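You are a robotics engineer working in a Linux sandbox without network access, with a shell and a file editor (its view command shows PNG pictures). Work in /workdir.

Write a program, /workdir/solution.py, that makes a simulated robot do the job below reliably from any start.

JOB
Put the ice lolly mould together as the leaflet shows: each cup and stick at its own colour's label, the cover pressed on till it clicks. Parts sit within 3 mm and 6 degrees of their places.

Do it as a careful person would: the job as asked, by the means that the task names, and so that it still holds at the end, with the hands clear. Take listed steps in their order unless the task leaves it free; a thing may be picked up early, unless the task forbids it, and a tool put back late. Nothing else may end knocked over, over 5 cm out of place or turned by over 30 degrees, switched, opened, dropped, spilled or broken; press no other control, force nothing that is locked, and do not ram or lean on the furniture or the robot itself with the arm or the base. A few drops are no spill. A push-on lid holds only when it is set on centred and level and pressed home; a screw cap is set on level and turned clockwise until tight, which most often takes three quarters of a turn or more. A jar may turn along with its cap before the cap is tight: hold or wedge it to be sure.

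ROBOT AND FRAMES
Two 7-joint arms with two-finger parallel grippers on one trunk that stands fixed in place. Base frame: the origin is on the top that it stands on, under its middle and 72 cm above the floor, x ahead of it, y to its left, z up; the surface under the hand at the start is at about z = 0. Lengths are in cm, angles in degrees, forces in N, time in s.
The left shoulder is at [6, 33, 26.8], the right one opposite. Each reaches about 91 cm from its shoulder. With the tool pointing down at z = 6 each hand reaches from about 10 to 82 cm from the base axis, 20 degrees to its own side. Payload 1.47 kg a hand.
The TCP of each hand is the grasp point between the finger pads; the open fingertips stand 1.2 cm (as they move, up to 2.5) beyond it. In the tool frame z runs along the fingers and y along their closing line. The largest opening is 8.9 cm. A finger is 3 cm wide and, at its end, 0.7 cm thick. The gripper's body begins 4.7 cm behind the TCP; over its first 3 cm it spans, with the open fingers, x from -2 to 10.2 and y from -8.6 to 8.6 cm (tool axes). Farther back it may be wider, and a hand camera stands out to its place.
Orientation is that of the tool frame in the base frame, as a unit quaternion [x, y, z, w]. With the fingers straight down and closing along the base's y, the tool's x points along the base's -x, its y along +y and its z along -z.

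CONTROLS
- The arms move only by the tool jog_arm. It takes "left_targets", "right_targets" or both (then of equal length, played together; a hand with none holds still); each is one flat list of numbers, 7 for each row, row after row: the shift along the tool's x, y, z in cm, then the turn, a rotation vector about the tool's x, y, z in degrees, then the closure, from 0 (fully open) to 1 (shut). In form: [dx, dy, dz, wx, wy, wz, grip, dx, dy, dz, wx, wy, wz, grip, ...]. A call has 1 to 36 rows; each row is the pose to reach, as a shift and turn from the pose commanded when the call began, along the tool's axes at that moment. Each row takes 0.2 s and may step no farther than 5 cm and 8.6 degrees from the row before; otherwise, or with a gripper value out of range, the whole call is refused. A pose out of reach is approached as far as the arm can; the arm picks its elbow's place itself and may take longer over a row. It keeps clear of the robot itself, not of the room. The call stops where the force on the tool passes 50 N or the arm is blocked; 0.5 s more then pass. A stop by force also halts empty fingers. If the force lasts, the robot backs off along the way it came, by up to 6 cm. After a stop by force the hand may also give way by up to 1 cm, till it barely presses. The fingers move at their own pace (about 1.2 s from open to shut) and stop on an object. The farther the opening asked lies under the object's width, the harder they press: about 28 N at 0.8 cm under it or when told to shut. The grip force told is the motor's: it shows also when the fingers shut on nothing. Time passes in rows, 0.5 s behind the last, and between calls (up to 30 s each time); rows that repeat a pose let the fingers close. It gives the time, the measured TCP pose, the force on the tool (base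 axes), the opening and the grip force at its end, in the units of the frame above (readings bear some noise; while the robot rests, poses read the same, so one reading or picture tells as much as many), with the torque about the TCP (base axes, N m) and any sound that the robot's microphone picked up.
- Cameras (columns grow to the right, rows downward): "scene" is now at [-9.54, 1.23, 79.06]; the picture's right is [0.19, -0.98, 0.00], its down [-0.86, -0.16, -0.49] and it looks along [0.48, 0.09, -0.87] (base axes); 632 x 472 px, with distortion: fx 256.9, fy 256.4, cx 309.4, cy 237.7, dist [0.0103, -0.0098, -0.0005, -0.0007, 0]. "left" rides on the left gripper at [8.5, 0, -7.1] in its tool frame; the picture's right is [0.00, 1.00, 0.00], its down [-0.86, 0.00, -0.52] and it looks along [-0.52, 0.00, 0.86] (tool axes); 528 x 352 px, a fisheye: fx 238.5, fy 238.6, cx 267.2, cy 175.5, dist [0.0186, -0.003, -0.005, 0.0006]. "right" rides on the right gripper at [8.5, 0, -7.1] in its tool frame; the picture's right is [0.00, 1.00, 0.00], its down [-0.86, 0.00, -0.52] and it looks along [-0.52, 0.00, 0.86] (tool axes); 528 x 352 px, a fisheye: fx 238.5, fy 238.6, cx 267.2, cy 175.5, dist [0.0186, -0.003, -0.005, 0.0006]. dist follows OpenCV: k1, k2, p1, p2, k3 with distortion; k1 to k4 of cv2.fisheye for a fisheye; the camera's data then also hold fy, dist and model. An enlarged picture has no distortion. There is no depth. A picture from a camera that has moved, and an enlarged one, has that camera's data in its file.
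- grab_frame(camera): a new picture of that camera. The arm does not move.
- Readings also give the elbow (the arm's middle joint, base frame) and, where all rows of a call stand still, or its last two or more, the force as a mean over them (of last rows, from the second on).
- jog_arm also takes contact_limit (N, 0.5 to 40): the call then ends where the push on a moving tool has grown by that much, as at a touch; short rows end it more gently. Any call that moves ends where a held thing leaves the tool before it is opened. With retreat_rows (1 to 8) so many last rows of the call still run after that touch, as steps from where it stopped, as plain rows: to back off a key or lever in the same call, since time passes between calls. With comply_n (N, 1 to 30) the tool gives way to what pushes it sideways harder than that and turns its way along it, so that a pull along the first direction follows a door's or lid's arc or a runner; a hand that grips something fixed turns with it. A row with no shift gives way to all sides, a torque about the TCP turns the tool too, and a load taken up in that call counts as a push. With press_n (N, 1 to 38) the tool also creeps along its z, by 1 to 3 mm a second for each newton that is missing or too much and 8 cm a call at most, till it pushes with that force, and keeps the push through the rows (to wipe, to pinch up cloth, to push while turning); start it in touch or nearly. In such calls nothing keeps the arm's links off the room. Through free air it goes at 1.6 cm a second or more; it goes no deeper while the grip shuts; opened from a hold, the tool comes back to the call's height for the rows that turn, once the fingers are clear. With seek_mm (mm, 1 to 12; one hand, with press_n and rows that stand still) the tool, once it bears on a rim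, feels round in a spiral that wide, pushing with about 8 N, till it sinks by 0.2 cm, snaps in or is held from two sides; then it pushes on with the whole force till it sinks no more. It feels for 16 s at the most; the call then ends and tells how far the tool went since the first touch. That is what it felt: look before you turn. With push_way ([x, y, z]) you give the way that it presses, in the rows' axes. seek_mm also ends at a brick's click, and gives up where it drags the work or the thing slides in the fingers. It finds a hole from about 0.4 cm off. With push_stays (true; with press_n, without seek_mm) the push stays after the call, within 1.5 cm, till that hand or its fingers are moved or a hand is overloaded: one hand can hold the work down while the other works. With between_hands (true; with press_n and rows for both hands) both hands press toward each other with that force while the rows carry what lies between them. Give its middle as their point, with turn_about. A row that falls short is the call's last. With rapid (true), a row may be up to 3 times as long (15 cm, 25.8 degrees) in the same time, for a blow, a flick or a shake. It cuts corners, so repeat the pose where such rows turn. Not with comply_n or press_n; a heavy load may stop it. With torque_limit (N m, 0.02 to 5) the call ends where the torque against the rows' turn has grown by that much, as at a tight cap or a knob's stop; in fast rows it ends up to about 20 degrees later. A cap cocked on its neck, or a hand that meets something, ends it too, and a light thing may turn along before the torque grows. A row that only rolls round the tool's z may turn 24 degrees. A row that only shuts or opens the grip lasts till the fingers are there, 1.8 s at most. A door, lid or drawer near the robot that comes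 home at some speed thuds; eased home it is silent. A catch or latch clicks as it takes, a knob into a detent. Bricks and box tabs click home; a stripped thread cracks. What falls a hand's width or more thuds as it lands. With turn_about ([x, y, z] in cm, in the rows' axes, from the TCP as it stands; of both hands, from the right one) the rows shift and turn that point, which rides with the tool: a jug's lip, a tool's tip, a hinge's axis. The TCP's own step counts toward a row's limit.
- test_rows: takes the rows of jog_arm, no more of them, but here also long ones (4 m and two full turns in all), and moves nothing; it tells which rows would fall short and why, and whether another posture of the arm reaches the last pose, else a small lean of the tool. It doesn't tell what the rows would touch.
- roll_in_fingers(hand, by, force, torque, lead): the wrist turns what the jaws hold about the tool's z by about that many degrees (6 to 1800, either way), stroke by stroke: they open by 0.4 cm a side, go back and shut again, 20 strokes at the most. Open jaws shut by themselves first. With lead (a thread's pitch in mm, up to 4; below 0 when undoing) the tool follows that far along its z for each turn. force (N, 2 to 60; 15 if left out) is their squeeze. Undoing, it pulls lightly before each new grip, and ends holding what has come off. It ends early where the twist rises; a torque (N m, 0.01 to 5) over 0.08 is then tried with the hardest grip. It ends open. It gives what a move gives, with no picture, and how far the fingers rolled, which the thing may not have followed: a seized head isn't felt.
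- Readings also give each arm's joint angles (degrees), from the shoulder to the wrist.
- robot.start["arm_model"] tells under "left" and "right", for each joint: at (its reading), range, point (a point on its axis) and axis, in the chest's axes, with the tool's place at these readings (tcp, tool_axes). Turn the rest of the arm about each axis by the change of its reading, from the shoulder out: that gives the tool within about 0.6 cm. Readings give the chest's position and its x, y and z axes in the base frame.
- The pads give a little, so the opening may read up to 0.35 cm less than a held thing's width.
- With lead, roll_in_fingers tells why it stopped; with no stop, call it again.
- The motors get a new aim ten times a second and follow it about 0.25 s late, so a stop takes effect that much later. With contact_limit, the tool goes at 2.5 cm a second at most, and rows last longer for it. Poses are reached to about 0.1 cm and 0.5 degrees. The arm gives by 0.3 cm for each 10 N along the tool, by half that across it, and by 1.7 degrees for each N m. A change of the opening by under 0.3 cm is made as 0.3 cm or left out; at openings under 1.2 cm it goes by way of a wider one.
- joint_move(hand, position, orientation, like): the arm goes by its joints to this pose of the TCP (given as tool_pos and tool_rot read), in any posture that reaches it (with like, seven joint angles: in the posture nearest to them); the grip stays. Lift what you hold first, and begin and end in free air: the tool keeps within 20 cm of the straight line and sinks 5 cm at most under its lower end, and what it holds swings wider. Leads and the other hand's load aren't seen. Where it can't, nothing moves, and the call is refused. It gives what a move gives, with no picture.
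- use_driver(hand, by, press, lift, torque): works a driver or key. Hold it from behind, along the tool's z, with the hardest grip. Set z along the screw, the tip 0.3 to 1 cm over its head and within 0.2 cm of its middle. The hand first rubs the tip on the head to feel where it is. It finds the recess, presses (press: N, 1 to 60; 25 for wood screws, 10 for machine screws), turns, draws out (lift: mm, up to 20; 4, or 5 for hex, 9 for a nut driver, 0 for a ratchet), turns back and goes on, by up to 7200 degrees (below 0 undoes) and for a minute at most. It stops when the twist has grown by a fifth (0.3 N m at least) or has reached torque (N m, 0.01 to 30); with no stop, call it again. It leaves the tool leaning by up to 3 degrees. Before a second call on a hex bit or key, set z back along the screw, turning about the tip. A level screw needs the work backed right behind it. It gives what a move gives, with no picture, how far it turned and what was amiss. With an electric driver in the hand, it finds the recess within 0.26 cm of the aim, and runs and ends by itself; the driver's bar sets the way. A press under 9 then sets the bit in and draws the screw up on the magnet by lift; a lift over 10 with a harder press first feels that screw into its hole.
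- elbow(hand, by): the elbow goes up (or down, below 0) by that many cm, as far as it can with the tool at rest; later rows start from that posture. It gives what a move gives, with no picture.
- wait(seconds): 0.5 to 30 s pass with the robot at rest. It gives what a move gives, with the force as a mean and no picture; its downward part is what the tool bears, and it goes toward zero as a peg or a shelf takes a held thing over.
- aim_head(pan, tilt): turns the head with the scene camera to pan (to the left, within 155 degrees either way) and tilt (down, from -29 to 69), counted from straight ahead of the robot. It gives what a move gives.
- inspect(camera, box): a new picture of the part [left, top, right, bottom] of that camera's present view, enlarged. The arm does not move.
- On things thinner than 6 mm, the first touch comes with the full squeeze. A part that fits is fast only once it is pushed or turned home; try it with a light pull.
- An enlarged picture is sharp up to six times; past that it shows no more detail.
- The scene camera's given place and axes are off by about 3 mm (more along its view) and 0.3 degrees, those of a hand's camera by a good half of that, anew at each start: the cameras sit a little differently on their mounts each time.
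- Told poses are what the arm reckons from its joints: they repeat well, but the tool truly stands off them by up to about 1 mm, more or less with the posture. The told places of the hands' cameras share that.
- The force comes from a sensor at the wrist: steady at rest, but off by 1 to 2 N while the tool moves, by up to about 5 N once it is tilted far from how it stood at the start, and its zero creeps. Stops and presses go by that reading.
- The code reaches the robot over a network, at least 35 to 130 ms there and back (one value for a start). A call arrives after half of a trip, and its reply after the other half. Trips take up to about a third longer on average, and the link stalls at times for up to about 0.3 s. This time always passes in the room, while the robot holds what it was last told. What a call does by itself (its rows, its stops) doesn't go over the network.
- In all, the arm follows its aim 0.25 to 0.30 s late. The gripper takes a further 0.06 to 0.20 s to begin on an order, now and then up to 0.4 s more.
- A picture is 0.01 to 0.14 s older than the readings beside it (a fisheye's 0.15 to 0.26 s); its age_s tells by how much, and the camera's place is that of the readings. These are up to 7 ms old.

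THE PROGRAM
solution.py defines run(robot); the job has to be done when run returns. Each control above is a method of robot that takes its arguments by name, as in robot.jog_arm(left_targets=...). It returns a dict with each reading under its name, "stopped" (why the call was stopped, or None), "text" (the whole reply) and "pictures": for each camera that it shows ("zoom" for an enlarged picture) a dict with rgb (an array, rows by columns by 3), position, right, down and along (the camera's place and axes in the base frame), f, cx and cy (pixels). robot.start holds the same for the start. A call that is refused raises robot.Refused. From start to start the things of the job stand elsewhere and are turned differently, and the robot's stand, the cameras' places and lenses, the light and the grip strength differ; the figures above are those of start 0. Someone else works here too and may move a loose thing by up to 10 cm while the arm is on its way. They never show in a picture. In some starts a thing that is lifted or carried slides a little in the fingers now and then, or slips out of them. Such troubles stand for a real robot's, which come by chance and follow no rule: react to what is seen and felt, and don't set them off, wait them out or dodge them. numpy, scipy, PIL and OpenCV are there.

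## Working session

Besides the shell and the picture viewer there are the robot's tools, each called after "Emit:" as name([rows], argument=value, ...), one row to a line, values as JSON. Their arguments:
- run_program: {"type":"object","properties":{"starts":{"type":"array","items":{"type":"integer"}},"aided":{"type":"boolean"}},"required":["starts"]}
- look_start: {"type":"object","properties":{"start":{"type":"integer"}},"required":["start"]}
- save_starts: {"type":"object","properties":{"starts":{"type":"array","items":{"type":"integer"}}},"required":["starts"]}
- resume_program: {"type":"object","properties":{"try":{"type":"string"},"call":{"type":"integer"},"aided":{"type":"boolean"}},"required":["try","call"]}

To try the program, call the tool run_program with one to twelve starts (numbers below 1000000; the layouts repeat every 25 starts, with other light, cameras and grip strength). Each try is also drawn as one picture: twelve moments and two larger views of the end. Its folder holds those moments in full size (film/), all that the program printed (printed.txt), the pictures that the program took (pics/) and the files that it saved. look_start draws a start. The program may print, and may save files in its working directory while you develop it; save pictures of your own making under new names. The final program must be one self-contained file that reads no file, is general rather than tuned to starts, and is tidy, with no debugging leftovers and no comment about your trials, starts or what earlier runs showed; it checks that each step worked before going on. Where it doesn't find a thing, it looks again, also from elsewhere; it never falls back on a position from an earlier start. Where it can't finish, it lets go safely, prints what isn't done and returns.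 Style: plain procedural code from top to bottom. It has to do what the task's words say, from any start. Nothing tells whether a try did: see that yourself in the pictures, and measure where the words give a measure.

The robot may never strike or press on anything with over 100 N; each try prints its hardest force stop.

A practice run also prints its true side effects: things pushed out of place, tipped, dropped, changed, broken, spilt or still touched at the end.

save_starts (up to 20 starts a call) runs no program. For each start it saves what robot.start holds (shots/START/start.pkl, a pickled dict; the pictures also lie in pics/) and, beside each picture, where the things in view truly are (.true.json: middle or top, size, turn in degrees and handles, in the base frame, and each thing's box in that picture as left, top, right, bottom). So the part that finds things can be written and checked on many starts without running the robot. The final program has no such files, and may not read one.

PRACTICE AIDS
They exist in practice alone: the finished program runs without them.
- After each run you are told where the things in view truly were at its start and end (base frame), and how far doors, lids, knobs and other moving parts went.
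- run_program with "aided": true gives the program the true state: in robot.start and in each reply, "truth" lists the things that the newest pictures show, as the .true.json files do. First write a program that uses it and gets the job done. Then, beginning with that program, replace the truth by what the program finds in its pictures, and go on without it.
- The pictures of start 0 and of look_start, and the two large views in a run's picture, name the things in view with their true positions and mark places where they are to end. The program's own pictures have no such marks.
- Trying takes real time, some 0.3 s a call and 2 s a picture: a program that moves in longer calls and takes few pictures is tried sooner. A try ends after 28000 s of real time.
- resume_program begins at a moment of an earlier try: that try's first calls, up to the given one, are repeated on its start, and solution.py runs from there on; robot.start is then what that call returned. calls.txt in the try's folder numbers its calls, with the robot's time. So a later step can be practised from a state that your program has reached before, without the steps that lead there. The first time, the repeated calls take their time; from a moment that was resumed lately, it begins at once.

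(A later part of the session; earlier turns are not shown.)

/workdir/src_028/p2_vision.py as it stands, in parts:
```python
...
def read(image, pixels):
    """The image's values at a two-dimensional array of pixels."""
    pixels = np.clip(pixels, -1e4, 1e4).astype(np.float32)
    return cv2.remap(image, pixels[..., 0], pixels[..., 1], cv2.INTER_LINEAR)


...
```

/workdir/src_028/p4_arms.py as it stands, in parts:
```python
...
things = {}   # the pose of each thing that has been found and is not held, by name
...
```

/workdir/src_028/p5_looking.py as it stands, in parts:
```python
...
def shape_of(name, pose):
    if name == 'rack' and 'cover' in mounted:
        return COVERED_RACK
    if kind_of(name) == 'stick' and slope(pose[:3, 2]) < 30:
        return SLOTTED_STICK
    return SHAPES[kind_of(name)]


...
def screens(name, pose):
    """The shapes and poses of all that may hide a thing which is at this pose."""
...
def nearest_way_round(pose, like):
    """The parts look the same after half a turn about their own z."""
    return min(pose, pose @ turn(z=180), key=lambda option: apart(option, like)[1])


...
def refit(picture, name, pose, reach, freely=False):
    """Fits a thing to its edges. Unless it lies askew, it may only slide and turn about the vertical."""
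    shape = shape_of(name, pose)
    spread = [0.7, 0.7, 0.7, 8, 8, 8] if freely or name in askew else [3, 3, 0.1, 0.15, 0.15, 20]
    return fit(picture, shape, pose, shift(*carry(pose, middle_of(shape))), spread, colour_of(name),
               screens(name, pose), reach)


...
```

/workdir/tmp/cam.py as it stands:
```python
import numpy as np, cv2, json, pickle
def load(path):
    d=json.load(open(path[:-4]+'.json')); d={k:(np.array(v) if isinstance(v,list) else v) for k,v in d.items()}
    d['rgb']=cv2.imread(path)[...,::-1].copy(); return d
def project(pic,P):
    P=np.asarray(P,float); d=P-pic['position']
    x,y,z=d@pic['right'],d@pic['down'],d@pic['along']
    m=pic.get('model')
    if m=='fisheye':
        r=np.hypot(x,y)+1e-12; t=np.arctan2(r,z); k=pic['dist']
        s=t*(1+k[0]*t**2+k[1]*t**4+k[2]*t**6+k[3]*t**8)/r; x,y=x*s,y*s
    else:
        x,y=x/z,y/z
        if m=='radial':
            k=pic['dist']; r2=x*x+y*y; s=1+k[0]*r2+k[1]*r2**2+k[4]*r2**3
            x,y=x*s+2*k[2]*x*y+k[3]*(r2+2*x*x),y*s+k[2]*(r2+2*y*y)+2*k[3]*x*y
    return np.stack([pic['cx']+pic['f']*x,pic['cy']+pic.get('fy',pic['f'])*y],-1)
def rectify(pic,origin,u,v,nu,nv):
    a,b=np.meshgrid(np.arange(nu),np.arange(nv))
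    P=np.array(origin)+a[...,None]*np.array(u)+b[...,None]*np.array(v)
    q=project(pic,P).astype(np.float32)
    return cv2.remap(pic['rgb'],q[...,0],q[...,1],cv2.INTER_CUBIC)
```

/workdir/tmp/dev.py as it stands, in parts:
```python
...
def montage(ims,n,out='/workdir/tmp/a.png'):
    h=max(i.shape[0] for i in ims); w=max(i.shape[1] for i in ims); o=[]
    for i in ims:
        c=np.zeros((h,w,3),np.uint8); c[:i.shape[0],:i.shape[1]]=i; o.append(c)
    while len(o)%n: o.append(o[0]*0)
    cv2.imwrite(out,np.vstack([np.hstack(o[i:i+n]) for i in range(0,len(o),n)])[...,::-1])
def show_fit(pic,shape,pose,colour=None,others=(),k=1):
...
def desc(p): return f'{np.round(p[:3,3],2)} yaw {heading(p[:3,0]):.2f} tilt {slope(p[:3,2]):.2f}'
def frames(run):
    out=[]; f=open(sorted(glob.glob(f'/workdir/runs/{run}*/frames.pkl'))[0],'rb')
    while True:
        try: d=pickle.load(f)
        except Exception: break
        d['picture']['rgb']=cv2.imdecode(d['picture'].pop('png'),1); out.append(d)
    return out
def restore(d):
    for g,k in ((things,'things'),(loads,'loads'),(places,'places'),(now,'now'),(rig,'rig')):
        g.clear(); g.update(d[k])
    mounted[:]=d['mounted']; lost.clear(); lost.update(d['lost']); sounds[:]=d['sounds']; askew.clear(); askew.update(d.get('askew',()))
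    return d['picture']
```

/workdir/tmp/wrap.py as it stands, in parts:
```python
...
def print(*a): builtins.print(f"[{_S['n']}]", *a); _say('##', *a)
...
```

```bash
cd /workdir && export OMP_NUM_THREADS=1; cat > tmp/v9.py <<'E'
exec(open('tmp/dev.py').read())
run=sys.argv[1]; ns=[int(a) for a in sys.argv[2:]]
F=frames(run); ims=[]
for n in ns:
    d=[d for d in F if d['n']==n][0]; p=restore(d)
    t=d['truth']['rack']; print(n,'known',desc(things['rack']),'truth',desc(t))
    for nm,g in (('known',things['rack']),('truth',nearest_way_round(t,things['rack']))):
        a,b=refit(p,'rack',g,0.5); print('   from',nm,desc(a),round(b,2))
    ims.append(show_fit(p,shape_of('rack',t),t,None,screens('rack',t),2 if p['rgb'].shape[1]<540 else 1))
montage(ims,2)
E
python tmp/v9.py 028_start307 109 110 122 125; grep -n 'rack' runs/028_start307/log.txt | head -40 | cut -c1-160
```

```text
109 known [36.44 15.97  0.07] yaw -90.45 tilt 0.06 truth [36.5 16.   0. ] yaw 90.00 tilt 0.00
   from known [36.1  15.71  0.12] yaw -90.97 tilt 0.04 0.73
   from truth [36.16 15.75  0.06] yaw -90.80 tilt 0.04 0.76
110 known [36.1  15.71  0.12] yaw -90.97 tilt 0.04 truth [36.5 16.   0. ] yaw 90.00 tilt 0.00
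   from known [36.04 15.75  0.16] yaw -91.35 tilt 0.02 0.5
   from truth [3.618e+01 1.602e+01 1.000e-02] yaw -91.04 tilt 0.02 0.71
122 known [36.01 15.59  0.19] yaw -91.33 tilt 0.02 truth [36.5 16.   0. ] yaw 90.00 tilt 0.00
   from known [36.21 16.1   0.17] yaw -87.55 tilt 0.01 0.59
   from truth [3.659e+01 1.595e+01 1.000e-02] yaw -90.78 tilt 0.02 0.83
125 known [36.69 20.38  0.14] yaw -90.29 tilt 0.01 truth [36.5 16.   0. ] yaw 90.00 tilt 0.00
   from known [36.7  20.71  0.12] yaw -90.14 tilt 0.02 0.77
   from truth [3.659e+01 1.589e+01 1.000e-02] yaw -90.29 tilt 0.02 0.83
4:--- survey rack
13:      locate rack (36.49 16.45 -0.01 yaw -90.5 tilt 0.0) share 0.84 err -0.01 0.15 -0.01 ang 0.5 truetilt 0 3.7s
14:      locate rack (36.49 16.44 -0.02 yaw -90.6 tilt 0.0) share 0.92 err -0.01 0.14 -0.02 ang 0.4 truetilt 0 3.3s
15:      locate rack (36.49 16.44 -0.01 yaw -90.6 tilt 0.0) share 0.91 err -0.01 0.14 -0.01 ang 0.4 truetilt 0 2.9s
41:      locate rack (36.42 16.31 -0.04 yaw -90.9 tilt 0.0) share 0.82 err -0.08 0.01 -0.04 ang 0.1 truetilt 0 4.3s
68:      locate rack (36.40 16.37 -0.05 yaw -90.8 tilt 0.0) share 0.91 err -0.10 0.07 -0.05 ang 0.2 truetilt 0 1.5s
72:      refit rack (36.36 16.30 0.04 yaw -90.6 tilt 0.0) share 0.92 moved 0.12 0.1 err -0.14 0.00 0.04 ang 0.4 truetilt 0
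73:      refit rack (36.36 16.30 0.04 yaw -90.6 tilt 0.0) share 0.92 moved 0.12 0.1 err -0.14 0.00 0.04 ang 0.4 truetilt 0
80:      refit rack (36.41 16.24 -0.00 yaw -90.8 tilt 0.0) share 0.95 moved 0.08 0.1 err -0.09 0.04 -0.00 ang 0.2 truetilt 0
88:      locate rack (36.28 16.19 0.02 yaw -91.0 tilt 0.0) share 0.90 err -0.22 -0.01 0.02 ang 0.0 truetilt 0 3.5s
105:      locate rack (36.37 16.22 -0.01 yaw -90.7 tilt 0.0) share 0.88 err -0.13 0.02 -0.01 ang 0.3 truetilt 0 3.1s
109:      refit rack (36.39 16.20 0.06 yaw -90.8 tilt 0.0) share 0.90 moved 0.08 0.1 err -0.11 -0.00 0.06 ang 0.2 truetilt 0
110:      refit rack (36.39 16.20 0.06 yaw -90.8 tilt 0.0) share 0.90 moved 0.08 0.1 err -0.11 -0.00 0.06 ang 0.2 truetilt 0
117:      refit rack (36.37 16.08 0.04 yaw -90.7 tilt 0.0) share 0.91 moved 0.12 0.1 err -0.13 -0.02 0.04 ang 0.3 truetilt 0
125:      locate rack (36.47 16.12 0.04 yaw -91.4 tilt 0.0) share 0.88 err -0.03 0.02 0.04 ang 0.4 truetilt 0 1.2s
142:      locate rack (36.43 16.15 0.02 yaw -90.8 tilt 0.0) share 0.87 err -0.07 0.05 0.02 ang 0.2 truetilt 0 1.0s
146:      refit rack (36.40 16.11 0.01 yaw -90.7 tilt 0.1) share 0.97 moved 0.05 0.1 err -0.10 0.01 0.01 ang 0.3 truetilt 0
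147:      refit rack (36.40 16.11 0.01 yaw -90.7 tilt 0.1) share 0.97 moved 0.05 0.1 err -0.10 0.01 0.01 ang 0.3 truetilt 0
154:      refit rack (36.43 16.04 0.02 yaw -90.5 tilt 0.1) share 0.94 moved 0.08 0.2 err -0.07 0.04 0.02 ang 0.5 truetilt 0
177:      locate rack (36.44 16.01 0.02 yaw -90.7 tilt 0.1) share 0.82 err -0.06 0.01 0.02 ang 0.7 truetilt 0 0.9s
181:      refit rack (36.38 16.02 0.02 yaw -90.5 tilt 0.1) share 0.97 moved 0.06 0.2 err -0.12 0.02 0.02 ang 0.5 truetilt 0
182:      refit rack (36.38 16.02 0.02 yaw -90.5 tilt 0.1) share 0.97 moved 0.06 0.2 err -0.12 0.02 0.02 ang 0.5 truetilt 0
189:      refit rack (36.44 15.97 0.07 yaw -90.4 tilt 0.1) share 0.91 moved 0.09 0.1 err -0.06 -0.03 0.07 ang 0.5 truetilt 0
197:      locate rack (36.63 15.69 0.10 yaw -90.4 tilt 0.1) share 0.66 err 0.13 -0.31 0.10 ang 0.4 truetilt 0 2.2s
214:      locate rack (36.10 15.71 0.12 yaw -91.0 tilt 0.0) share 0.73 err -0.40 -0.29 0.12 ang 1.0 truetilt 0 3.5s
216:      refit rack (36.04 15.75 0.16 yaw -91.3 tilt 0.0) share 0.50 moved 0.08 0.4 err -0.46 -0.25 0.16 ang 1.3 truetilt 0
217:      refit rack (36.04 15.75 0.16 yaw -91.3 tilt 0.0) share 0.49 moved 0.08 0.4 err -0.46 -0.25 0.16 ang 1.3 truetilt 0
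218:## Trying again: the rack has been moved.
227:      locate rack (36.06 15.73 0.14 yaw -91.0 tilt 0.0) share 0.67 err -0.44 -0.27 0.14 ang 1.0 truetilt 0 4.7s
229:      refit rack (36.01 15.58 0.19 yaw -91.3 tilt 0.0) share 0.56 moved 0.16 0.3 err -0.49 -0.42 0.19 ang 1.3 truetilt 0
230:      refit rack (36.01 15.59 0.19 yaw -91.3 tilt 0.0) share 0.58 moved 0.16 0.3 err -0.49 -0.41 0.19 ang 1.3 truetilt 0
245:      locate rack (36.69 20.38 0.14 yaw -90.3 tilt 0.0) share 0.67 err 0.19 4.38 0.14 ang 0.3 truetilt 0 1.1s
246:## Trying again: the rack has been moved.
255:      locate rack (36.58 15.89 0.01 yaw -90.3 tilt 0.0) share 0.84 err 0.08 -0.11 0.01 ang 0.3 truetilt 0 2.1s
256:## Trying again: the rack has been moved.
266:      locate rack (36.58 15.77 0.04 yaw -90.7 tilt 0.1) share 0.89 err 0.08 -0.23 0.04 ang 0.7 truetilt 0 2.3s
268:      refit rack (36.52 15.66 0.09 yaw -90.6 tilt 0.1) share 0.60 moved 0.14 0.1 err 0.02 -0.34 0.09 ang 0.6 truetilt 0
269:      refit rack (36.46 16.04 0.06 yaw -90.3 tilt 0.1) share 0.84 moved 0.29 0.4 err -0.04 0.04 0.06 ang 0.3 truetilt 0
284:      refit rack (36.49 15.87 0.09 yaw -90.2 tilt 0.1) share 0.99 moved 0.17 0.1 err -0.21 -0.03 0.09 ang 0.2 truetilt 0
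311:      locate rack (36.57 15.82 0.07 yaw -90.4 tilt 0.1) share 0.83 err -0.13 -0.08 0.07 ang 0.4 truetilt 0 0.9s
```

View /workdir/tmp/a.png

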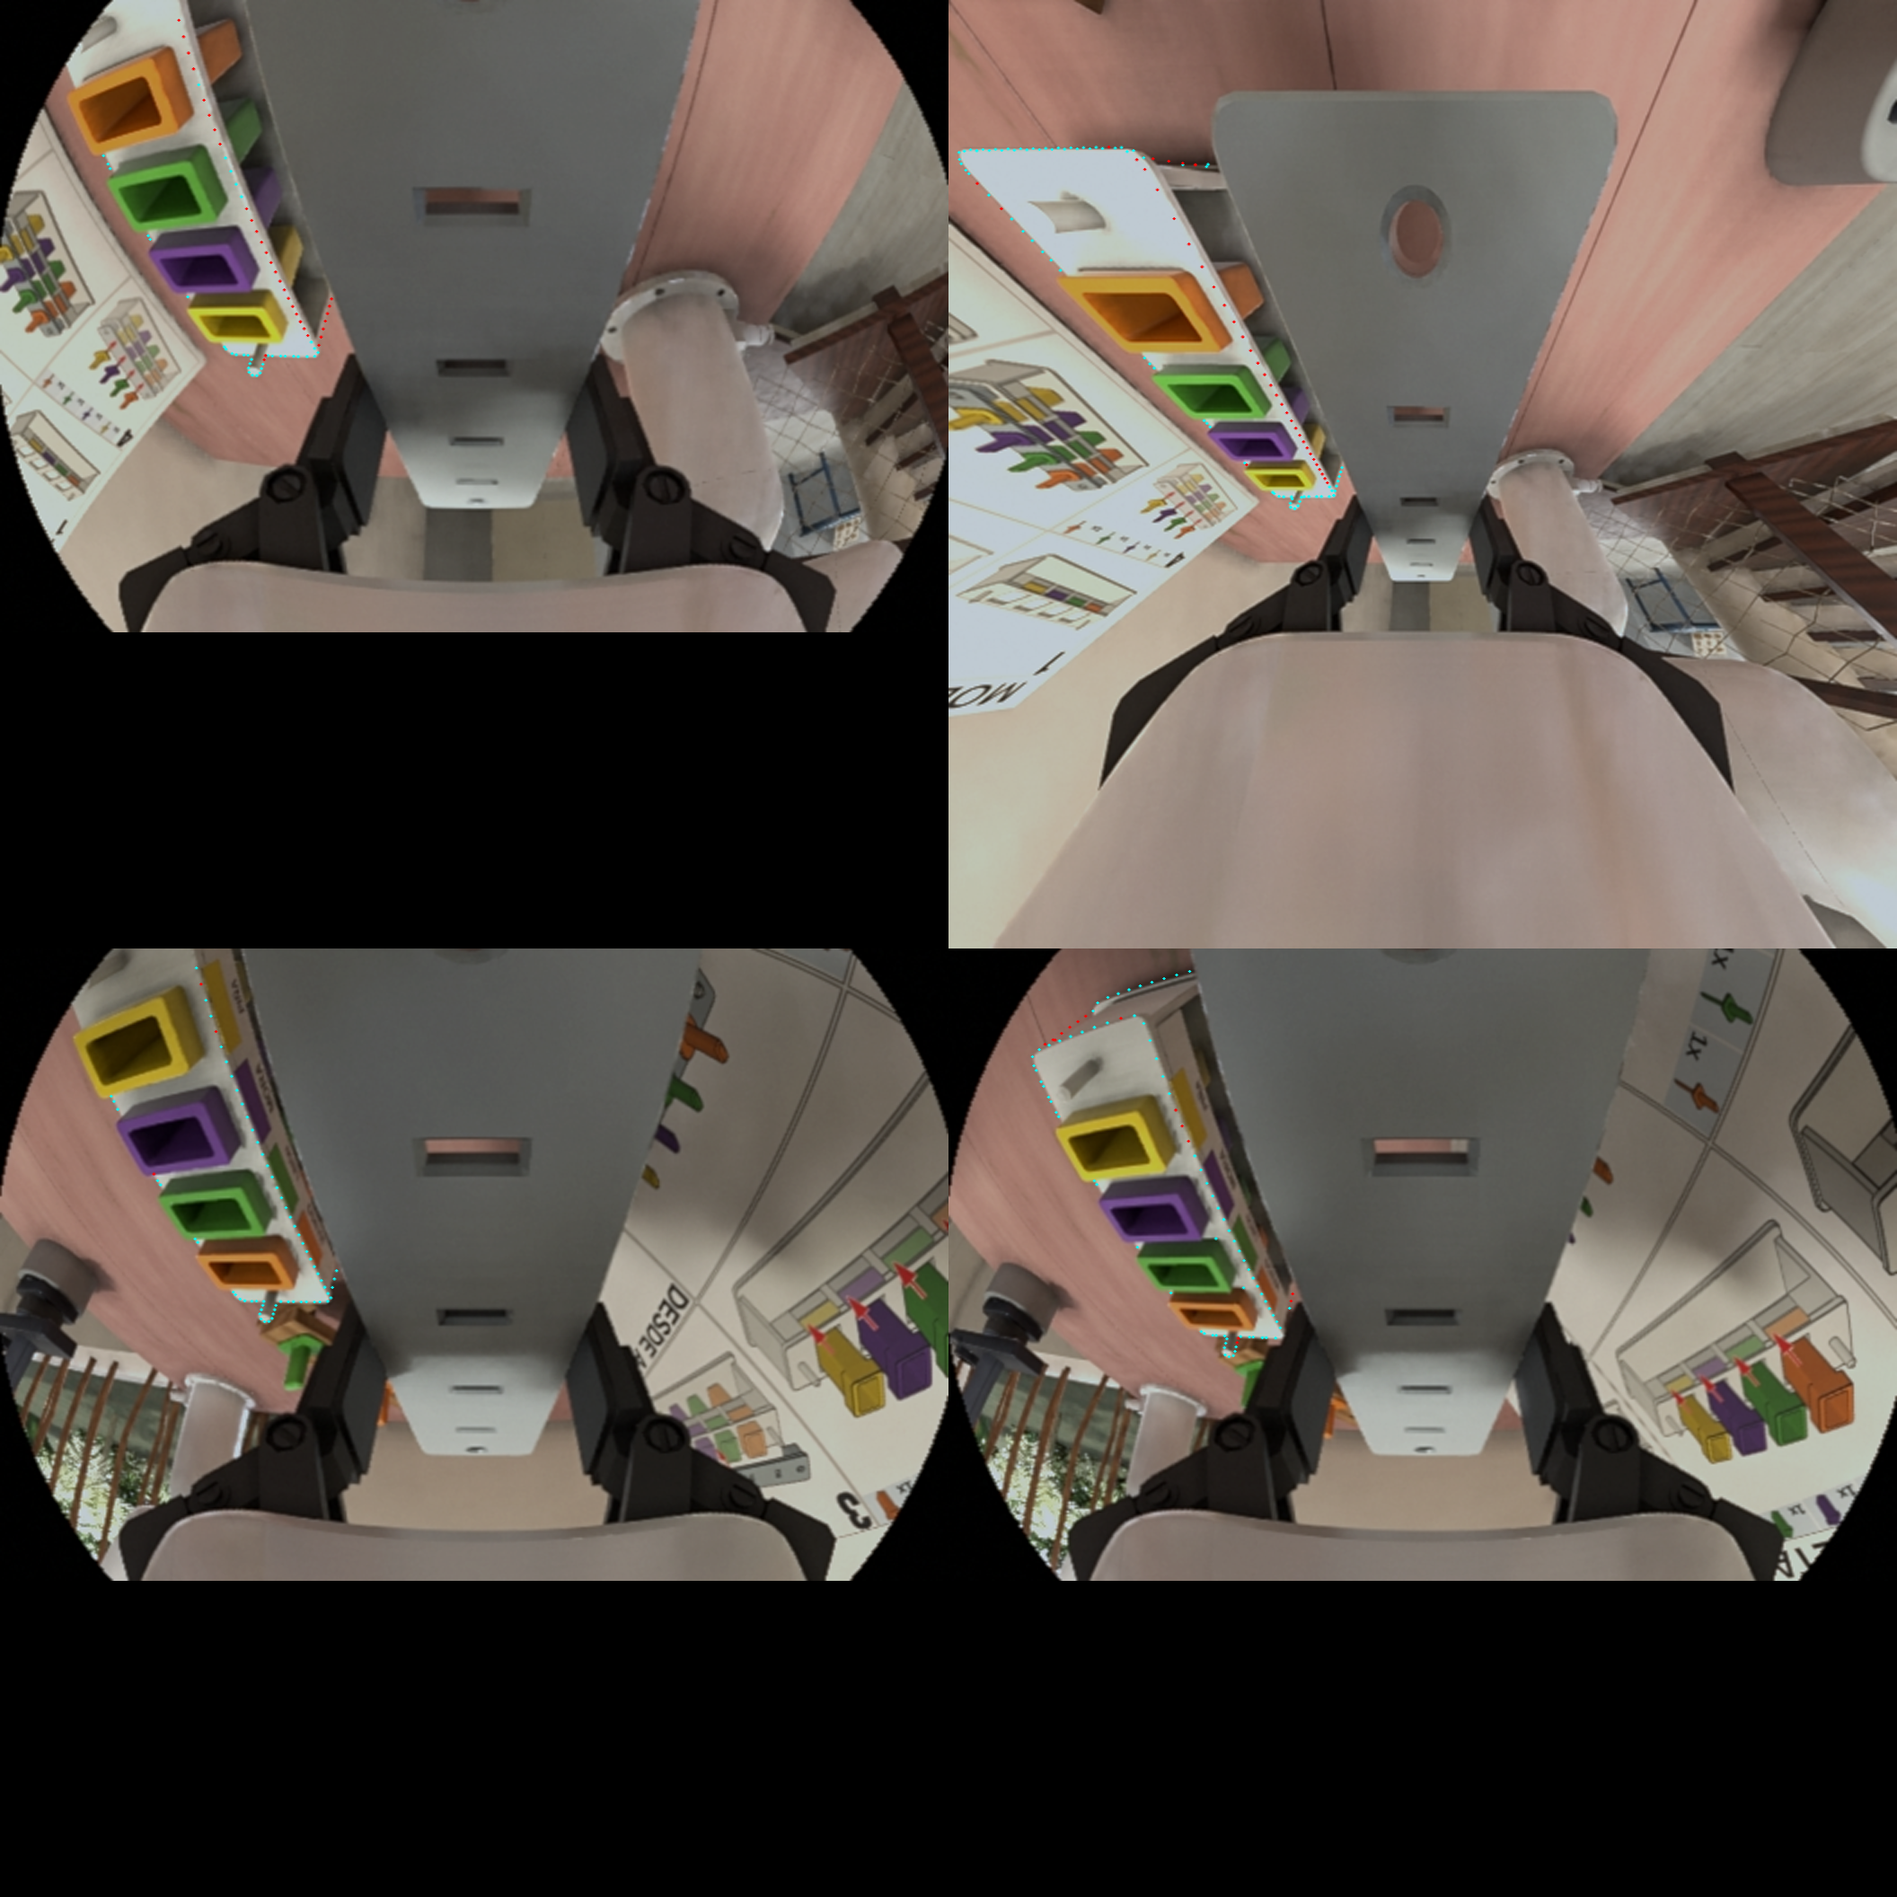

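```bash
cd /workdir && sed -n '205,216p' runs/028_start311/log.txt | cut -c1-200; echo ======; sed -n '440,512p' runs/028_start319/log.txt | cut -c1-220; echo ======; sed -n '232,285p' runs/028_start309/log.txt | cut -c1-220; echo =====; sed -n '205,236p' runs/028_start300/log.txt | cut -c1-220
```

```text
108 t190 jog_arm left (23.64 10.02 2.96 yaw -98.1 tilt 179.9) w 5.6 F [0.2, -0.1, 0.0] q [45, -8, 8, 166, 3, 22, -48]   
109 t193 jog_arm left (23.59 10.01 17.49 yaw -98.0 tilt 179.8) w 5.6 F [0.3, 0.0, -1.1] q [46, -33, 6, 156, 4, 57, -49]   
--- put_in left
110 t195 joint_move left (32.85 2.82 17.51 yaw -57.5 tilt 179.7) w 5.6 F [0.2, -0.1, -1.1] q [44, -9, 4, 135, 1, 53, -10] dq 1  
--- check_grip left left
111 picture #33 left zoom f 222
      fit None (32.72 2.82 14.52 yaw -57.7 tilt 0.3) share 0.94 step [-0.05 -0.11 -0.02] [ 0.   0.  -0.2] err -0.18 0.02 0.02 ang 0.7 truetilt 0
      fit None (32.70 2.84 14.49 yaw -57.7 tilt 0.3) share 0.95 step [-0.03  0.   -0.03] [ 0.   0.1 -0. ] err -0.20 0.04 -0.01 ang 0.8 truetilt 0
112 picture #34 left wide f 238
      locate rack (41.96 14.56 -0.03 yaw -57.1 tilt 0.0) share 0.61 err -0.24 -0.14 -0.03 ang 0.1 truetilt 0 1.2s
## Trying again: the rack has been moved.
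--- mount cover
======
      refit cover (17.79 -8.73 0.04 yaw 78.0 tilt 0.0) share 0.94 moved 0.05 0.1 err 0.19 -0.03 0.04 ang 0.0 truetilt 0
      refit cover (17.79 -8.73 0.04 yaw 78.0 tilt 0.0) share 0.94 moved 0.05 0.1 err 0.19 -0.03 0.04 ang 0.0 truetilt 0
211 t408 jog_arm left (17.77 -8.75 7.46 yaw 77.7 tilt 179.8) w 7.57 F [-0.4, -0.2, -0.2] q [48, 9, 27, 136, -7, 37, 157]   
212 t411 jog_arm left (17.77 -8.72 2.95 yaw 77.7 tilt 179.8) w 7.57 F [-0.4, 0.0, 0.0] q [50, 16, 24, 136, -13, 30, 162] guarded  
213 t413 jog_arm left (17.77 -8.73 2.96 yaw 78.2 tilt 179.8) w 5.59 F [-0.2, -0.1, 0.1] q [50, 16, 24, 136, -13, 30, 162]   
214 t415 jog_arm left (17.79 -8.72 17.47 yaw 78.2 tilt 179.8) w 5.59 F [-0.3, -0.2, -0.6] q [47, -3, 27, 130, 2, 54, 151]   
--- put_in left
215 t416 joint_move left (25.69 -3.62 17.48 yaw 87.2 tilt 179.7) w 5.59 F [-0.3, -0.1, -1.1] q [40, -7, 21, 133, 3, 53, 146] dq 0  
--- check_grip left left
216 picture #55 left zoom f 223
      fit None (25.81 -3.70 14.57 yaw 87.0 tilt 0.3) share 0.94 step [-0.07 -0.14  0.05] [-0.   0.2 -0.2] err 0.11 -0.00 0.17 ang 0.3 truetilt 0
      fit None (25.81 -3.71 14.59 yaw 87.0 tilt 0.4) share 0.94 step [-0.01 -0.    0.02] [-0.   0.1 -0. ] err 0.11 -0.01 0.19 ang 0.4 truetilt 0
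217 picture #56 left wide f 238
      locate rack (39.16 -11.01 -0.01 yaw -93.1 tilt 0.0) share 0.66 err -0.04 -6.61 -0.01 ang 0.1 truetilt 0 1.0s
## Trying again: the rack has been moved.
--- mount cover
--- put_in left
218 t419 joint_move left (25.06 -10.30 17.40 yaw 87.0 tilt 179.5) w 5.59 F [-0.5, -0.1, -0.8] q [42, 5, 24, 121, -2, 55, 155] dq 10  
--- check_grip left left
219 picture #57 left zoom f 221
      fit None (25.19 -10.31 14.50 yaw 86.8 tilt 0.2) share 0.93 step [ 0.06 -0.   -0.01] [-0.  -0.   0.1] err 0.19 -0.01 0.10 ang 0.3 truetilt 0
      fit None (25.19 -10.30 14.50 yaw 86.8 tilt 0.2) share 0.94 step [ 0.01  0.   -0.  ] [-0.  0. -0.] err 0.19 -0.00 0.10 ang 0.3 truetilt 0
220 picture #58 left wide f 238
      locate rack (39.16 -10.86 -0.00 yaw -93.4 tilt 0.0) share 0.71 err -0.04 -6.46 -0.00 ang 0.4 truetilt 0 0.9s
221 picture #59 left zoom f 123
      refit rack (38.99 -10.87 0.02 yaw -93.2 tilt 0.0) share 0.57 moved 0.16 0.2 err -0.21 -6.47 0.02 ang 0.2 truetilt 0
      refit rack (39.00 -10.87 0.02 yaw -93.1 tilt 0.0) share 0.56 moved 0.16 0.3 err -0.20 -6.47 0.02 ang 0.1 truetilt 0
222 t422 jog_arm left (38.87 -10.82 17.36 yaw 87.0 tilt 179.5) w 5.59 F [-0.3, 0.4, -1.2] q [37, 19, 18, 103, -7, 60, 145]   
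223 t425 jog_arm left (38.87 -10.87 13.48 yaw 87.0 tilt 179.7) w 5.59 F [-0.2, -0.1, -0.7] q [37, 22, 18, 106, -8, 54, 146] guarded  
224 t428 jog_arm left (38.84 -10.90 11.08 yaw 87.1 tilt 179.4) w 5.59 F [-1.1, -0.2, 0.9] q [38, 24, 17, 107, -9, 51, 147] guarded stopped in row 11 (left hand): the force on the tool changed by as muc 
225 t429 jog_arm left (38.86 -10.86 11.07 yaw 87.1 tilt 179.8) w 7.57 F [-0.2, 0.1, 0.1] q [38, 23, 17, 108, -9, 50, 146]   
226 t430 jog_arm left (38.88 -10.76 16.14 yaw 87.1 tilt 179.9) w 7.57 F [-0.7, 0.3, -0.3] q [37, 19, 18, 104, -7, 57, 145]   
--- press_cover left
227 t433 jog_arm left (38.87 -10.78 16.14 yaw 87.1 tilt 179.8) w 0.0 F [-0.4, 0.3, 0.0] q [37, 19, 18, 105, -7, 57, 145]   
228 t433 jog_arm left (38.97 -10.80 14.43 yaw 86.6 tilt 179.7) w 0.0 F [-0.5, 0.3, 0.3] q [37, 20, 17, 106, -7, 55, 144]   
229 t436 jog_arm left (39.02 -10.87 12.60 yaw 86.6 tilt 179.7) w 0.0 F [-0.6, 0.2, 1.0] q [38, 22, 17, 107, -8, 52, 145] guarded stopped in row 9 (left hand): the force on the tool changed by as much 
230 t436 jog_arm left (39.03 -10.89 12.59 yaw 86.6 tilt 179.7) w 0.0 F [-1.1, 1.0, 3.6] q [38, 22, 17, 107, -8, 52, 145]  off [ 0.01 -0.02  0.24] [0. 0. 0.]  
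231 t437 jog_arm left (39.04 -10.90 12.59 yaw 86.6 tilt 179.5) w 0.0 F [-1.2, 1.1, 7.9] q [38, 22, 17, 107, -8, 52, 145]  off [ 0.02 -0.03  0.49] [-0.1 -0.2  0. ]  
232 t438 jog_arm left (39.04 -10.91 12.58 yaw 86.6 tilt 179.7) w 0.0 F [-2.2, 2.7, 11.2] q [38, 22, 17, 107, -8, 52, 145]  off [ 0.02 -0.04  0.73] [-0.  -0.2  0. ]  
233 t439 jog_arm left (39.08 -10.93 12.56 yaw 86.8 tilt 179.6) w 0.0 F [-3.7, 4.4, 16.0] q [38, 22, 17, 107, -8, 52, 145]  off [ 0.06 -0.06  0.96] [ 0.2 -0.3  0.2]  
234 t440 jog_arm left (39.12 -11.02 12.55 yaw 86.8 tilt 179.5) w 0.0 F [-4.2, 5.2, 18.7] q [38, 22, 17, 106, -8, 52, 145]  off [ 0.1  -0.15  1.2 ] [ 0.1 -0.4  0.2]  
235 t441 jog_arm left (39.13 -11.03 12.55 yaw 86.7 tilt 179.4) w 0.0 F [-4.8, 6.3, 23.5] q [38, 22, 17, 106, -8, 52, 146]  off [ 0.11 -0.16  1.45] [ 0.1 -0.5  0.1]  
236 t441 jog_arm left (39.14 -11.06 12.54 yaw 86.7 tilt 179.4) w 0.0 F [-5.6, 7.5, 26.7] q [38, 22, 17, 106, -8, 52, 146]  off [ 0.12 -0.19  1.69] [ 0.2 -0.6  0.1]  
237 t442 jog_arm left (39.19 -11.12 12.55 yaw 86.7 tilt 179.4) w 0.0 F [-6.4, 8.0, 29.7] q [38, 22, 17, 106, -9, 52, 146]  off [ 0.18 -0.25  1.95] [ 0.2 -0.6  0.1]  
238 t443 jog_arm left (39.23 -11.17 12.55 yaw 86.7 tilt 179.2) w 0.0 F [-6.7, 8.7, 34.1] q [38, 22, 16, 106, -9, 52, 146]  off [ 0.22 -0.3   2.2 ] [ 0.2 -0.7  0.1]  
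239 t444 jog_arm left (39.27 -11.19 12.53 yaw 86.8 tilt 179.4) w 0.0 F [-7.7, 10.1, 38.8] q [38, 23, 16, 106, -9, 52, 146]  off [ 0.26 -0.32  2.43] [ 0.2 -0.6  0.2]  
240 t445 jog_arm left (39.14 -10.88 14.93 yaw 86.8 tilt 179.6) w 0.0 F [-0.4, 0.2, 0.1] q [38, 20, 17, 105, -7, 55, 144]   
241 picture #60 left zoom f 220
--- check_place cover
      refit rack (39.03 -10.72 -0.00 yaw -91.8 tilt 0.0) share 0.84 moved 0.16 1.4 err -0.37 -6.12 -0.00 ang 1.2 truetilt 0
      fit None (39.14 -11.00 7.89 yaw -91.5 tilt 4.0) share 0.66 step [0.27 0.13 0.89] [0.4 4.  0.2] err 0.24 -0.03 -0.26 ang 2.1 truetilt 2
## Trying again: the cover does not sit in its place.
242 t446 jog_arm left (39.09 -10.82 16.87 yaw 86.7 tilt 179.7) w 0.0 F [-0.2, 0.0, 0.0] q [38, 19, 17, 104, -6, 58, 144]   
--- mount cover
--- pick_up cover
243 t454 joint_move left (39.14 -11.02 24.70 yaw 88.2 tilt 164.2) w 0.0 F [-0.4, 0.3, 0.3] q [42, 6, 8, 110, 12, 52, 132] dq 2  
244 t456 jog_arm left (39.13 -11.02 24.68 yaw 88.2 tilt 164.2) w 7.59 F [-0.5, 0.5, 0.0] q [42, 6, 8, 110, 12, 52, 132]   
245 picture #61 left wide f 238
      locate cover (39.07 -11.00 7.97 yaw -91.7 tilt 4.0) share 0.73 err 0.17 -0.03 -0.19 ang 2.0 truetilt 2 0.2s
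      locate rack (39.60 -4.81 0.05 yaw -93.7 tilt 0.0) share 0.86 err 0.20 -0.21 0.05 ang 0.7 truetilt 0 0.9s
      locate yellow stick (43.80 -29.07 0.58 yaw 105.6 tilt 0.0) share 0.92 err 0.20 -0.17 -0.02 ang 4.4 truetilt 0 0.7s
      locate green stick (42.03 -24.21 0.60 yaw 110.3 tilt 0.0) share 0.97 err 0.13 -0.01 0.00 ang 0.3 truetilt 0 0.3s
246 t459 jog_arm left (38.99 -11.00 15.75 yaw 88.1 tilt 163.7) w 7.59 F [-0.2, 0.4, -0.1] q [42, 12, 9, 118, 14, 38, 128]   
247 picture #62 left zoom f 259
      refit cover (39.08 -10.86 8.13 yaw -92.1 tilt 4.0) share 0.69 moved 0.21 0.4 err 0.18 0.10 -0.02 ang 2.0 truetilt 2
      refit cover (39.08 -10.86 8.13 yaw -92.1 tilt 4.0) share 0.69 moved 0.21 0.4 err 0.18 0.10 -0.02 ang 2.0 truetilt 2
248 t460 jog_arm left (39.00 -10.88 15.87 yaw 87.6 tilt 163.8) w 7.59 F [-0.4, 0.3, 0.2] q [41, 12, 9, 118, 14, 38, 128]   
249 t463 jog_arm left (39.10 -10.53 11.40 yaw 87.6 tilt 163.8) w 7.59 F [-0.2, 0.0, 0.1] q [41, 16, 9, 121, 15, 32, 126] guarded  
250 t465 jog_arm left (39.10 -10.53 11.41 yaw 87.6 tilt 163.8) w 5.59 F [-0.4, 0.0, 0.3] q [41, 16, 9, 121, 15, 32, 126]   
251 t466 jog_arm left (39.10 -10.47 18.55 yaw 87.8 tilt 163.9) w 5.59 F [-0.4, 0.0, -0.9] q [41, 9, 9, 117, 14, 42, 128]   
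--- put_in left
252 t470 joint_move left (34.78 0.79 24.48 yaw -40.7 tilt 172.7) w 5.59 F [-0.3, -0.4, -0.6] q [41, -4, 10, 118, -5, 71, 11] dq 4  
253 t471 joint_move left (25.54 -4.49 17.78 yaw -93.8 tilt 160.0) w 5.59 F [-0.1, 0.0, -0.9] q [49, 9, 19, 114, -12, 76, -21] dq 3  
======
      locate rack (41.28 -3.61 0.02 yaw -87.9 tilt 0.2) share 0.80 err -0.02 0.09 0.02 ang 0.3 truetilt 0 1.0s
99 t177 jog_arm left (21.86 1.38 13.00 yaw 40.5 tilt 180.0) w 7.45 F [-0.4, 0.2, 0.5] q [57, -14, 6, 149, 2, 45, 102]   
100 t180 jog_arm left (21.87 1.34 7.45 yaw 40.5 tilt 180.0) w 7.45 F [0.5, 0.0, 0.4] q [56, -5, 7, 152, 1, 34, 103] guarded  
101 picture #30 left zoom f 290
      refit cover (21.92 1.33 -0.03 yaw -139.5 tilt 0.0) share 0.94 moved 0.08 0.1 err 0.12 0.13 -0.03 ang 0.5 truetilt 0
      refit cover (21.92 1.33 -0.03 yaw -139.5 tilt 0.0) share 0.94 moved 0.08 0.1 err 0.12 0.13 -0.03 ang 0.5 truetilt 0
102 t181 jog_arm left (21.93 1.37 7.44 yaw 40.5 tilt 180.0) w 7.45 F [0.1, -0.1, 0.5] q [56, -5, 7, 152, 1, 33, 103]   
103 t184 jog_arm left (21.92 1.35 2.96 yaw 40.5 tilt 180.0) w 7.45 F [-0.3, 0.2, 0.3] q [56, 3, 7, 153, -1, 24, 105] guarded  
104 t185 jog_arm left (21.91 1.37 2.96 yaw 40.5 tilt 180.0) w 5.59 F [-0.1, 0.4, 0.6] q [56, 3, 7, 153, -1, 24, 105]   
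105 t187 jog_arm left (21.87 1.37 17.43 yaw 40.5 tilt 179.9) w 5.59 F [-0.1, 0.0, -0.7] q [58, -19, 5, 145, 2, 54, 102]   
--- put_in left
106 t190 joint_move left (27.28 -4.12 17.48 yaw 91.9 tilt 179.4) w 5.59 F [-0.2, 0.0, -0.3] q [54, -5, 6, 132, 0, 53, 152] dq 3  
--- check_grip left left
107 picture #31 left zoom f 221
      fit None (27.27 -4.14 14.50 yaw -88.1 tilt 0.5) share 0.87 step [-0.01 -0.02 -0.02] [ 0.   0.1 -0.1] err -0.03 0.08 -0.05 ang 0.7 truetilt 1
      fit None (27.27 -4.14 14.49 yaw -88.1 tilt 0.5) share 0.88 step [-0.   -0.   -0.01] [ 0.  0. -0.] err -0.03 0.08 -0.06 ang 0.7 truetilt 1
108 picture #32 left wide f 238
      locate rack (41.31 -3.61 -0.01 yaw -88.3 tilt 0.3) share 0.84 err 0.01 0.09 -0.01 ang 0.4 truetilt 0 4.2s
109 picture #33 left zoom f 190
      refit rack (41.33 -3.61 -0.01 yaw -88.1 tilt 0.3) share 0.87 moved 0.03 0.3 err 0.03 0.09 -0.01 ang 0.3 truetilt 0
      refit rack (41.33 -3.61 -0.01 yaw -88.1 tilt 0.3) share 0.87 moved 0.03 0.3 err 0.03 0.09 -0.01 ang 0.3 truetilt 0
110 t193 jog_arm left (41.34 -3.54 17.53 yaw 91.9 tilt 179.5) w 5.59 F [-0.1, 0.0, -0.7] q [46, 10, 0, 114, 0, 56, 138]   
111 t196 jog_arm left (41.26 -3.57 13.51 yaw 91.9 tilt 179.5) w 5.59 F [-0.1, -0.2, -0.2] q [46, 13, 0, 117, 0, 50, 138] guarded  
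112 t199 jog_arm left (41.35 -3.61 10.07 yaw 91.9 tilt 179.8) w 5.59 F [0.1, 0.5, 1.7] q [46, 17, 0, 118, 0, 45, 138] guarded stopped in row 13 (left hand): the force on the tool changed by as muc 
113 t200 jog_arm left (41.32 -3.59 10.05 yaw 91.9 tilt 179.8) w 7.56 F [0.1, 0.0, 0.7] q [46, 17, 0, 118, 0, 45, 138]   
114 t202 jog_arm left (41.21 -3.55 16.17 yaw 91.9 tilt 179.8) w 7.56 F [0.0, 0.1, 0.5] q [46, 11, 0, 115, 0, 54, 138]   
--- press_cover left
115 t204 jog_arm left (41.22 -3.56 16.17 yaw 91.9 tilt 179.8) w 0.0 F [0.0, 0.3, 0.3] q [46, 11, 0, 115, 0, 54, 138]   
116 t205 jog_arm left (41.20 -3.60 14.36 yaw 91.9 tilt 179.8) w 0.0 F [-0.2, -0.3, 0.7] q [46, 12, 0, 116, 0, 51, 138]   
117 t208 jog_arm left (41.26 -3.58 11.53 yaw 91.9 tilt 179.8) w 0.0 F [-0.1, 0.3, 1.0] q [46, 15, 0, 118, 0, 47, 138] guarded stopped in row 12 (left hand): the force on the tool changed by as muc 
118 t208 jog_arm left (41.29 -3.61 11.52 yaw 91.9 tilt 179.6) w 0.0 F [-0.2, 0.6, 3.8] q [46, 15, 0, 118, 0, 47, 138]  off [ 0.03 -0.03  0.24] [ 0.  -0.2  0. ]  
119 t209 jog_arm left (41.34 -3.64 11.51 yaw 91.9 tilt 179.3) w 0.0 F [-0.6, 0.9, 8.6] q [46, 15, 0, 118, 0, 46, 138]  off [ 0.08 -0.06  0.48] [-0.2 -0.5  0. ]  
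120 t210 jog_arm left (41.40 -3.66 11.42 yaw 91.9 tilt 179.3) w 0.0 F [-0.8, 1.3, 9.9] q [46, 15, 0, 118, 0, 46, 138]  off [ 0.14 -0.08  0.64] [-0.2 -0.5  0. ]  ['heard: snap']
121 t211 jog_arm left (41.28 -3.53 16.35 yaw 91.9 tilt 179.5) w 0.0 F [0.2, 0.1, 0.4] q [46, 11, 0, 115, 0, 54, 138]   
122 picture #34 left zoom f 221
--- check_place cover
      refit rack (41.62 -5.73 0.00 yaw -88.0 tilt 0.3) share 0.90 moved 2.14 0.1 err 0.12 -1.93 0.00 ang 0.3 truetilt 0
      fit None (41.63 -5.55 7.13 yaw -88.3 tilt 0.4) share 0.38 step [-0.16  0.05  0.13] [-0.1 -0.2 -0.3] err 0.13 -1.75 0.13 ang 0.5 truetilt 0
## Trying again: the cover does not sit in its place.
123 t212 jog_arm left (41.28 -3.61 16.91 yaw 91.9 tilt 179.5) w 0.0 F [0.0, 0.1, 0.2] q [46, 10, 0, 114, 0, 55, 138]   
--- mount cover
--- survey cover
124 t214 joint_move left (53.07 12.01 37.68 yaw 113.9 tilt 174.6) w 0.0 F [-0.1, -0.3, 0.4] q [33, 4, -10, 90, 1, 82, 138] dq 10  
125 t216 joint_move left (47.91 31.44 56.42 yaw 135.7 tilt 170.0) w 0.0 F [-0.1, -0.2, 0.4] q [2, -3, 0, 65, 0, 108, 138] dq 0  
126 t217 joint_move left (28.69 41.18 68.32 yaw 157.2 tilt 164.7) w 0.0 F [-0.5, -0.5, 0.5] q [-19, -10, 0, 40, -1, 135, 139] dq 1 off [-0.07 -0.1   0.1 ] [ 0.2 -0.3  0. ]  
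127 picture #35 scene zoom f 726
128 picture #36 scene zoom f 676
129 picture #37 scene zoom f 692
      locate rack (41.16 -5.09 0.00 yaw -87.2 tilt 0.3) share 0.69 err -0.34 -1.29 0.00 ang 0.8 truetilt 0 2.1s
      locate rack (41.33 -3.39 -0.01 yaw -88.9 tilt 0.0) share 0.71 err -0.17 0.41 -0.01 ang 0.9 truetilt 0 0.7s
      locate rack (41.26 -3.39 -0.02 yaw -88.9 tilt 0.0) share 0.70 err -0.24 0.41 -0.02 ang 0.9 truetilt 0 1.1s
      locate wood stand (42.34 -33.03 -0.03 yaw -76.0 tilt 0.0) share 0.85  0.4s
      locate wood stand (42.36 -33.00 -0.06 yaw -75.9 tilt 0.0) share 0.90  0.4s
      locate cover (41.20 -3.42 6.98 yaw -87.9 tilt 0.0) share 0.84 err -0.30 0.38 -0.02 ang 0.1 truetilt 0 0.4s
=====
105 t194 jog_arm left (16.27 15.28 17.80 yaw -90.7 tilt 160.0) w 5.6 F [0.1, 0.2, -0.8] q [53, -37, 14, 155, -1, 78, -28]   
--- put_in left
106 t197 joint_move left (43.84 22.85 17.80 yaw -14.9 tilt 159.9) w 5.6 F [0.2, 0.5, -0.5] q [21, 4, -6, 118, 0, 77, 0] dq 6  
--- check_grip left left
107 picture #31 left zoom f 221
      fit None (43.35 23.12 14.50 yaw -14.9 tilt 0.2) share 0.92 step [ 0.    0.13 -0.02] [-0. -0.  0.] err -0.15 0.22 0.00 ang 0.2 truetilt 0
      fit None (43.35 23.12 14.50 yaw -15.0 tilt 0.1) share 0.92 step [-0.    0.   -0.01] [-0. -0. -0.] err -0.15 0.22 -0.00 ang 0.1 truetilt 0
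108 picture #32 left wide f 238
      locate rack (40.43 9.51 0.12 yaw -14.8 tilt 0.1) share 0.80 err 0.53 0.21 0.12 ang 0.3 truetilt 0 1.0s
109 picture #33 left zoom f 123
      refit rack (40.59 9.50 0.19 yaw -14.8 tilt 0.1) share 0.62 moved 0.17 0.1 err 0.69 0.20 0.19 ang 0.2 truetilt 0
      refit rack (40.58 9.49 0.18 yaw -14.9 tilt 0.1) share 0.61 moved 0.17 0.1 err 0.68 0.19 0.18 ang 0.2 truetilt 0
110 t201 jog_arm left (41.11 9.22 17.80 yaw -14.7 tilt 159.9) w 5.6 F [0.3, 0.2, -0.8] q [29, 10, 2, 112, 5, 78, 14]   
111 t204 jog_arm left (41.07 9.26 13.88 yaw -14.7 tilt 159.9) w 5.6 F [0.1, 0.3, -0.7] q [24, 12, 7, 115, 4, 72, 15] guarded  
112 t206 jog_arm left (41.22 9.28 12.76 yaw -14.7 tilt 160.0) w 5.6 F [0.2, 0.4, 0.3] q [24, 14, 7, 116, 4, 70, 15] guarded stopped in row 7 (left hand): the force on the tool changed by as much 
## Trying again: the cover stopped 2.4 cm short of its place.
113 t207 jog_arm left (41.08 9.26 17.90 yaw -14.8 tilt 159.9) w 5.6 F [0.3, 0.1, -0.7] q [24, 10, 7, 112, 5, 78, 15]   
--- mount cover
--- put_in left
114 t210 joint_move left (44.68 22.77 17.78 yaw -14.7 tilt 159.9) w 5.6 F [0.1, 0.3, -1.0] q [31, 6, -17, 116, 2, 78, -1] dq 0  
--- check_grip left left
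115 picture #34 left zoom f 220
      fit None (44.21 23.05 14.45 yaw -14.7 tilt 0.2) share 0.92 step [ 0.02  0.03 -0.02] [-0.1  0.1 -0.1] err -0.09 0.15 0.05 ang 0.3 truetilt 0
      fit None (44.22 23.05 14.45 yaw -14.7 tilt 0.2) share 0.93 step [ 0.01  0.   -0.  ] [-0. -0.  0.] err -0.08 0.15 0.05 ang 0.4 truetilt 0
116 picture #35 left wide f 238
      locate rack (40.24 9.61 0.22 yaw -14.6 tilt 0.2) share 0.84 err 0.34 0.31 0.22 ang 0.4 truetilt 0 3.6s
117 picture #36 left zoom f 123
      refit rack (40.18 9.61 0.23 yaw -14.6 tilt 0.2) share 0.58 moved 0.06 0.0 err 0.28 0.31 0.23 ang 0.4 truetilt 0
      refit rack (39.88 9.62 0.21 yaw -14.3 tilt 0.2) share 0.87 moved 0.36 0.3 err -0.02 0.32 0.21 ang 0.8 truetilt 0
118 t214 jog_arm left (40.38 9.29 17.86 yaw -14.3 tilt 159.9) w 5.6 F [0.3, 0.4, -0.7] q [39, 8, -8, 114, 7, 78, 14]   
119 t217 jog_arm left (40.31 9.28 13.95 yaw -14.3 tilt 159.9) w 5.6 F [0.4, 0.0, -0.6] q [39, 11, -7, 117, 8, 72, 13] guarded  
120 t220 jog_arm left (40.39 9.31 10.47 yaw -14.4 tilt 159.7) w 5.6 F [0.3, 0.3, 2.2] q [38, 15, -7, 118, 8, 67, 12] guarded off [ 0.05 -0.05  0.15] [ 0.1  0.4 -0.1]  
```

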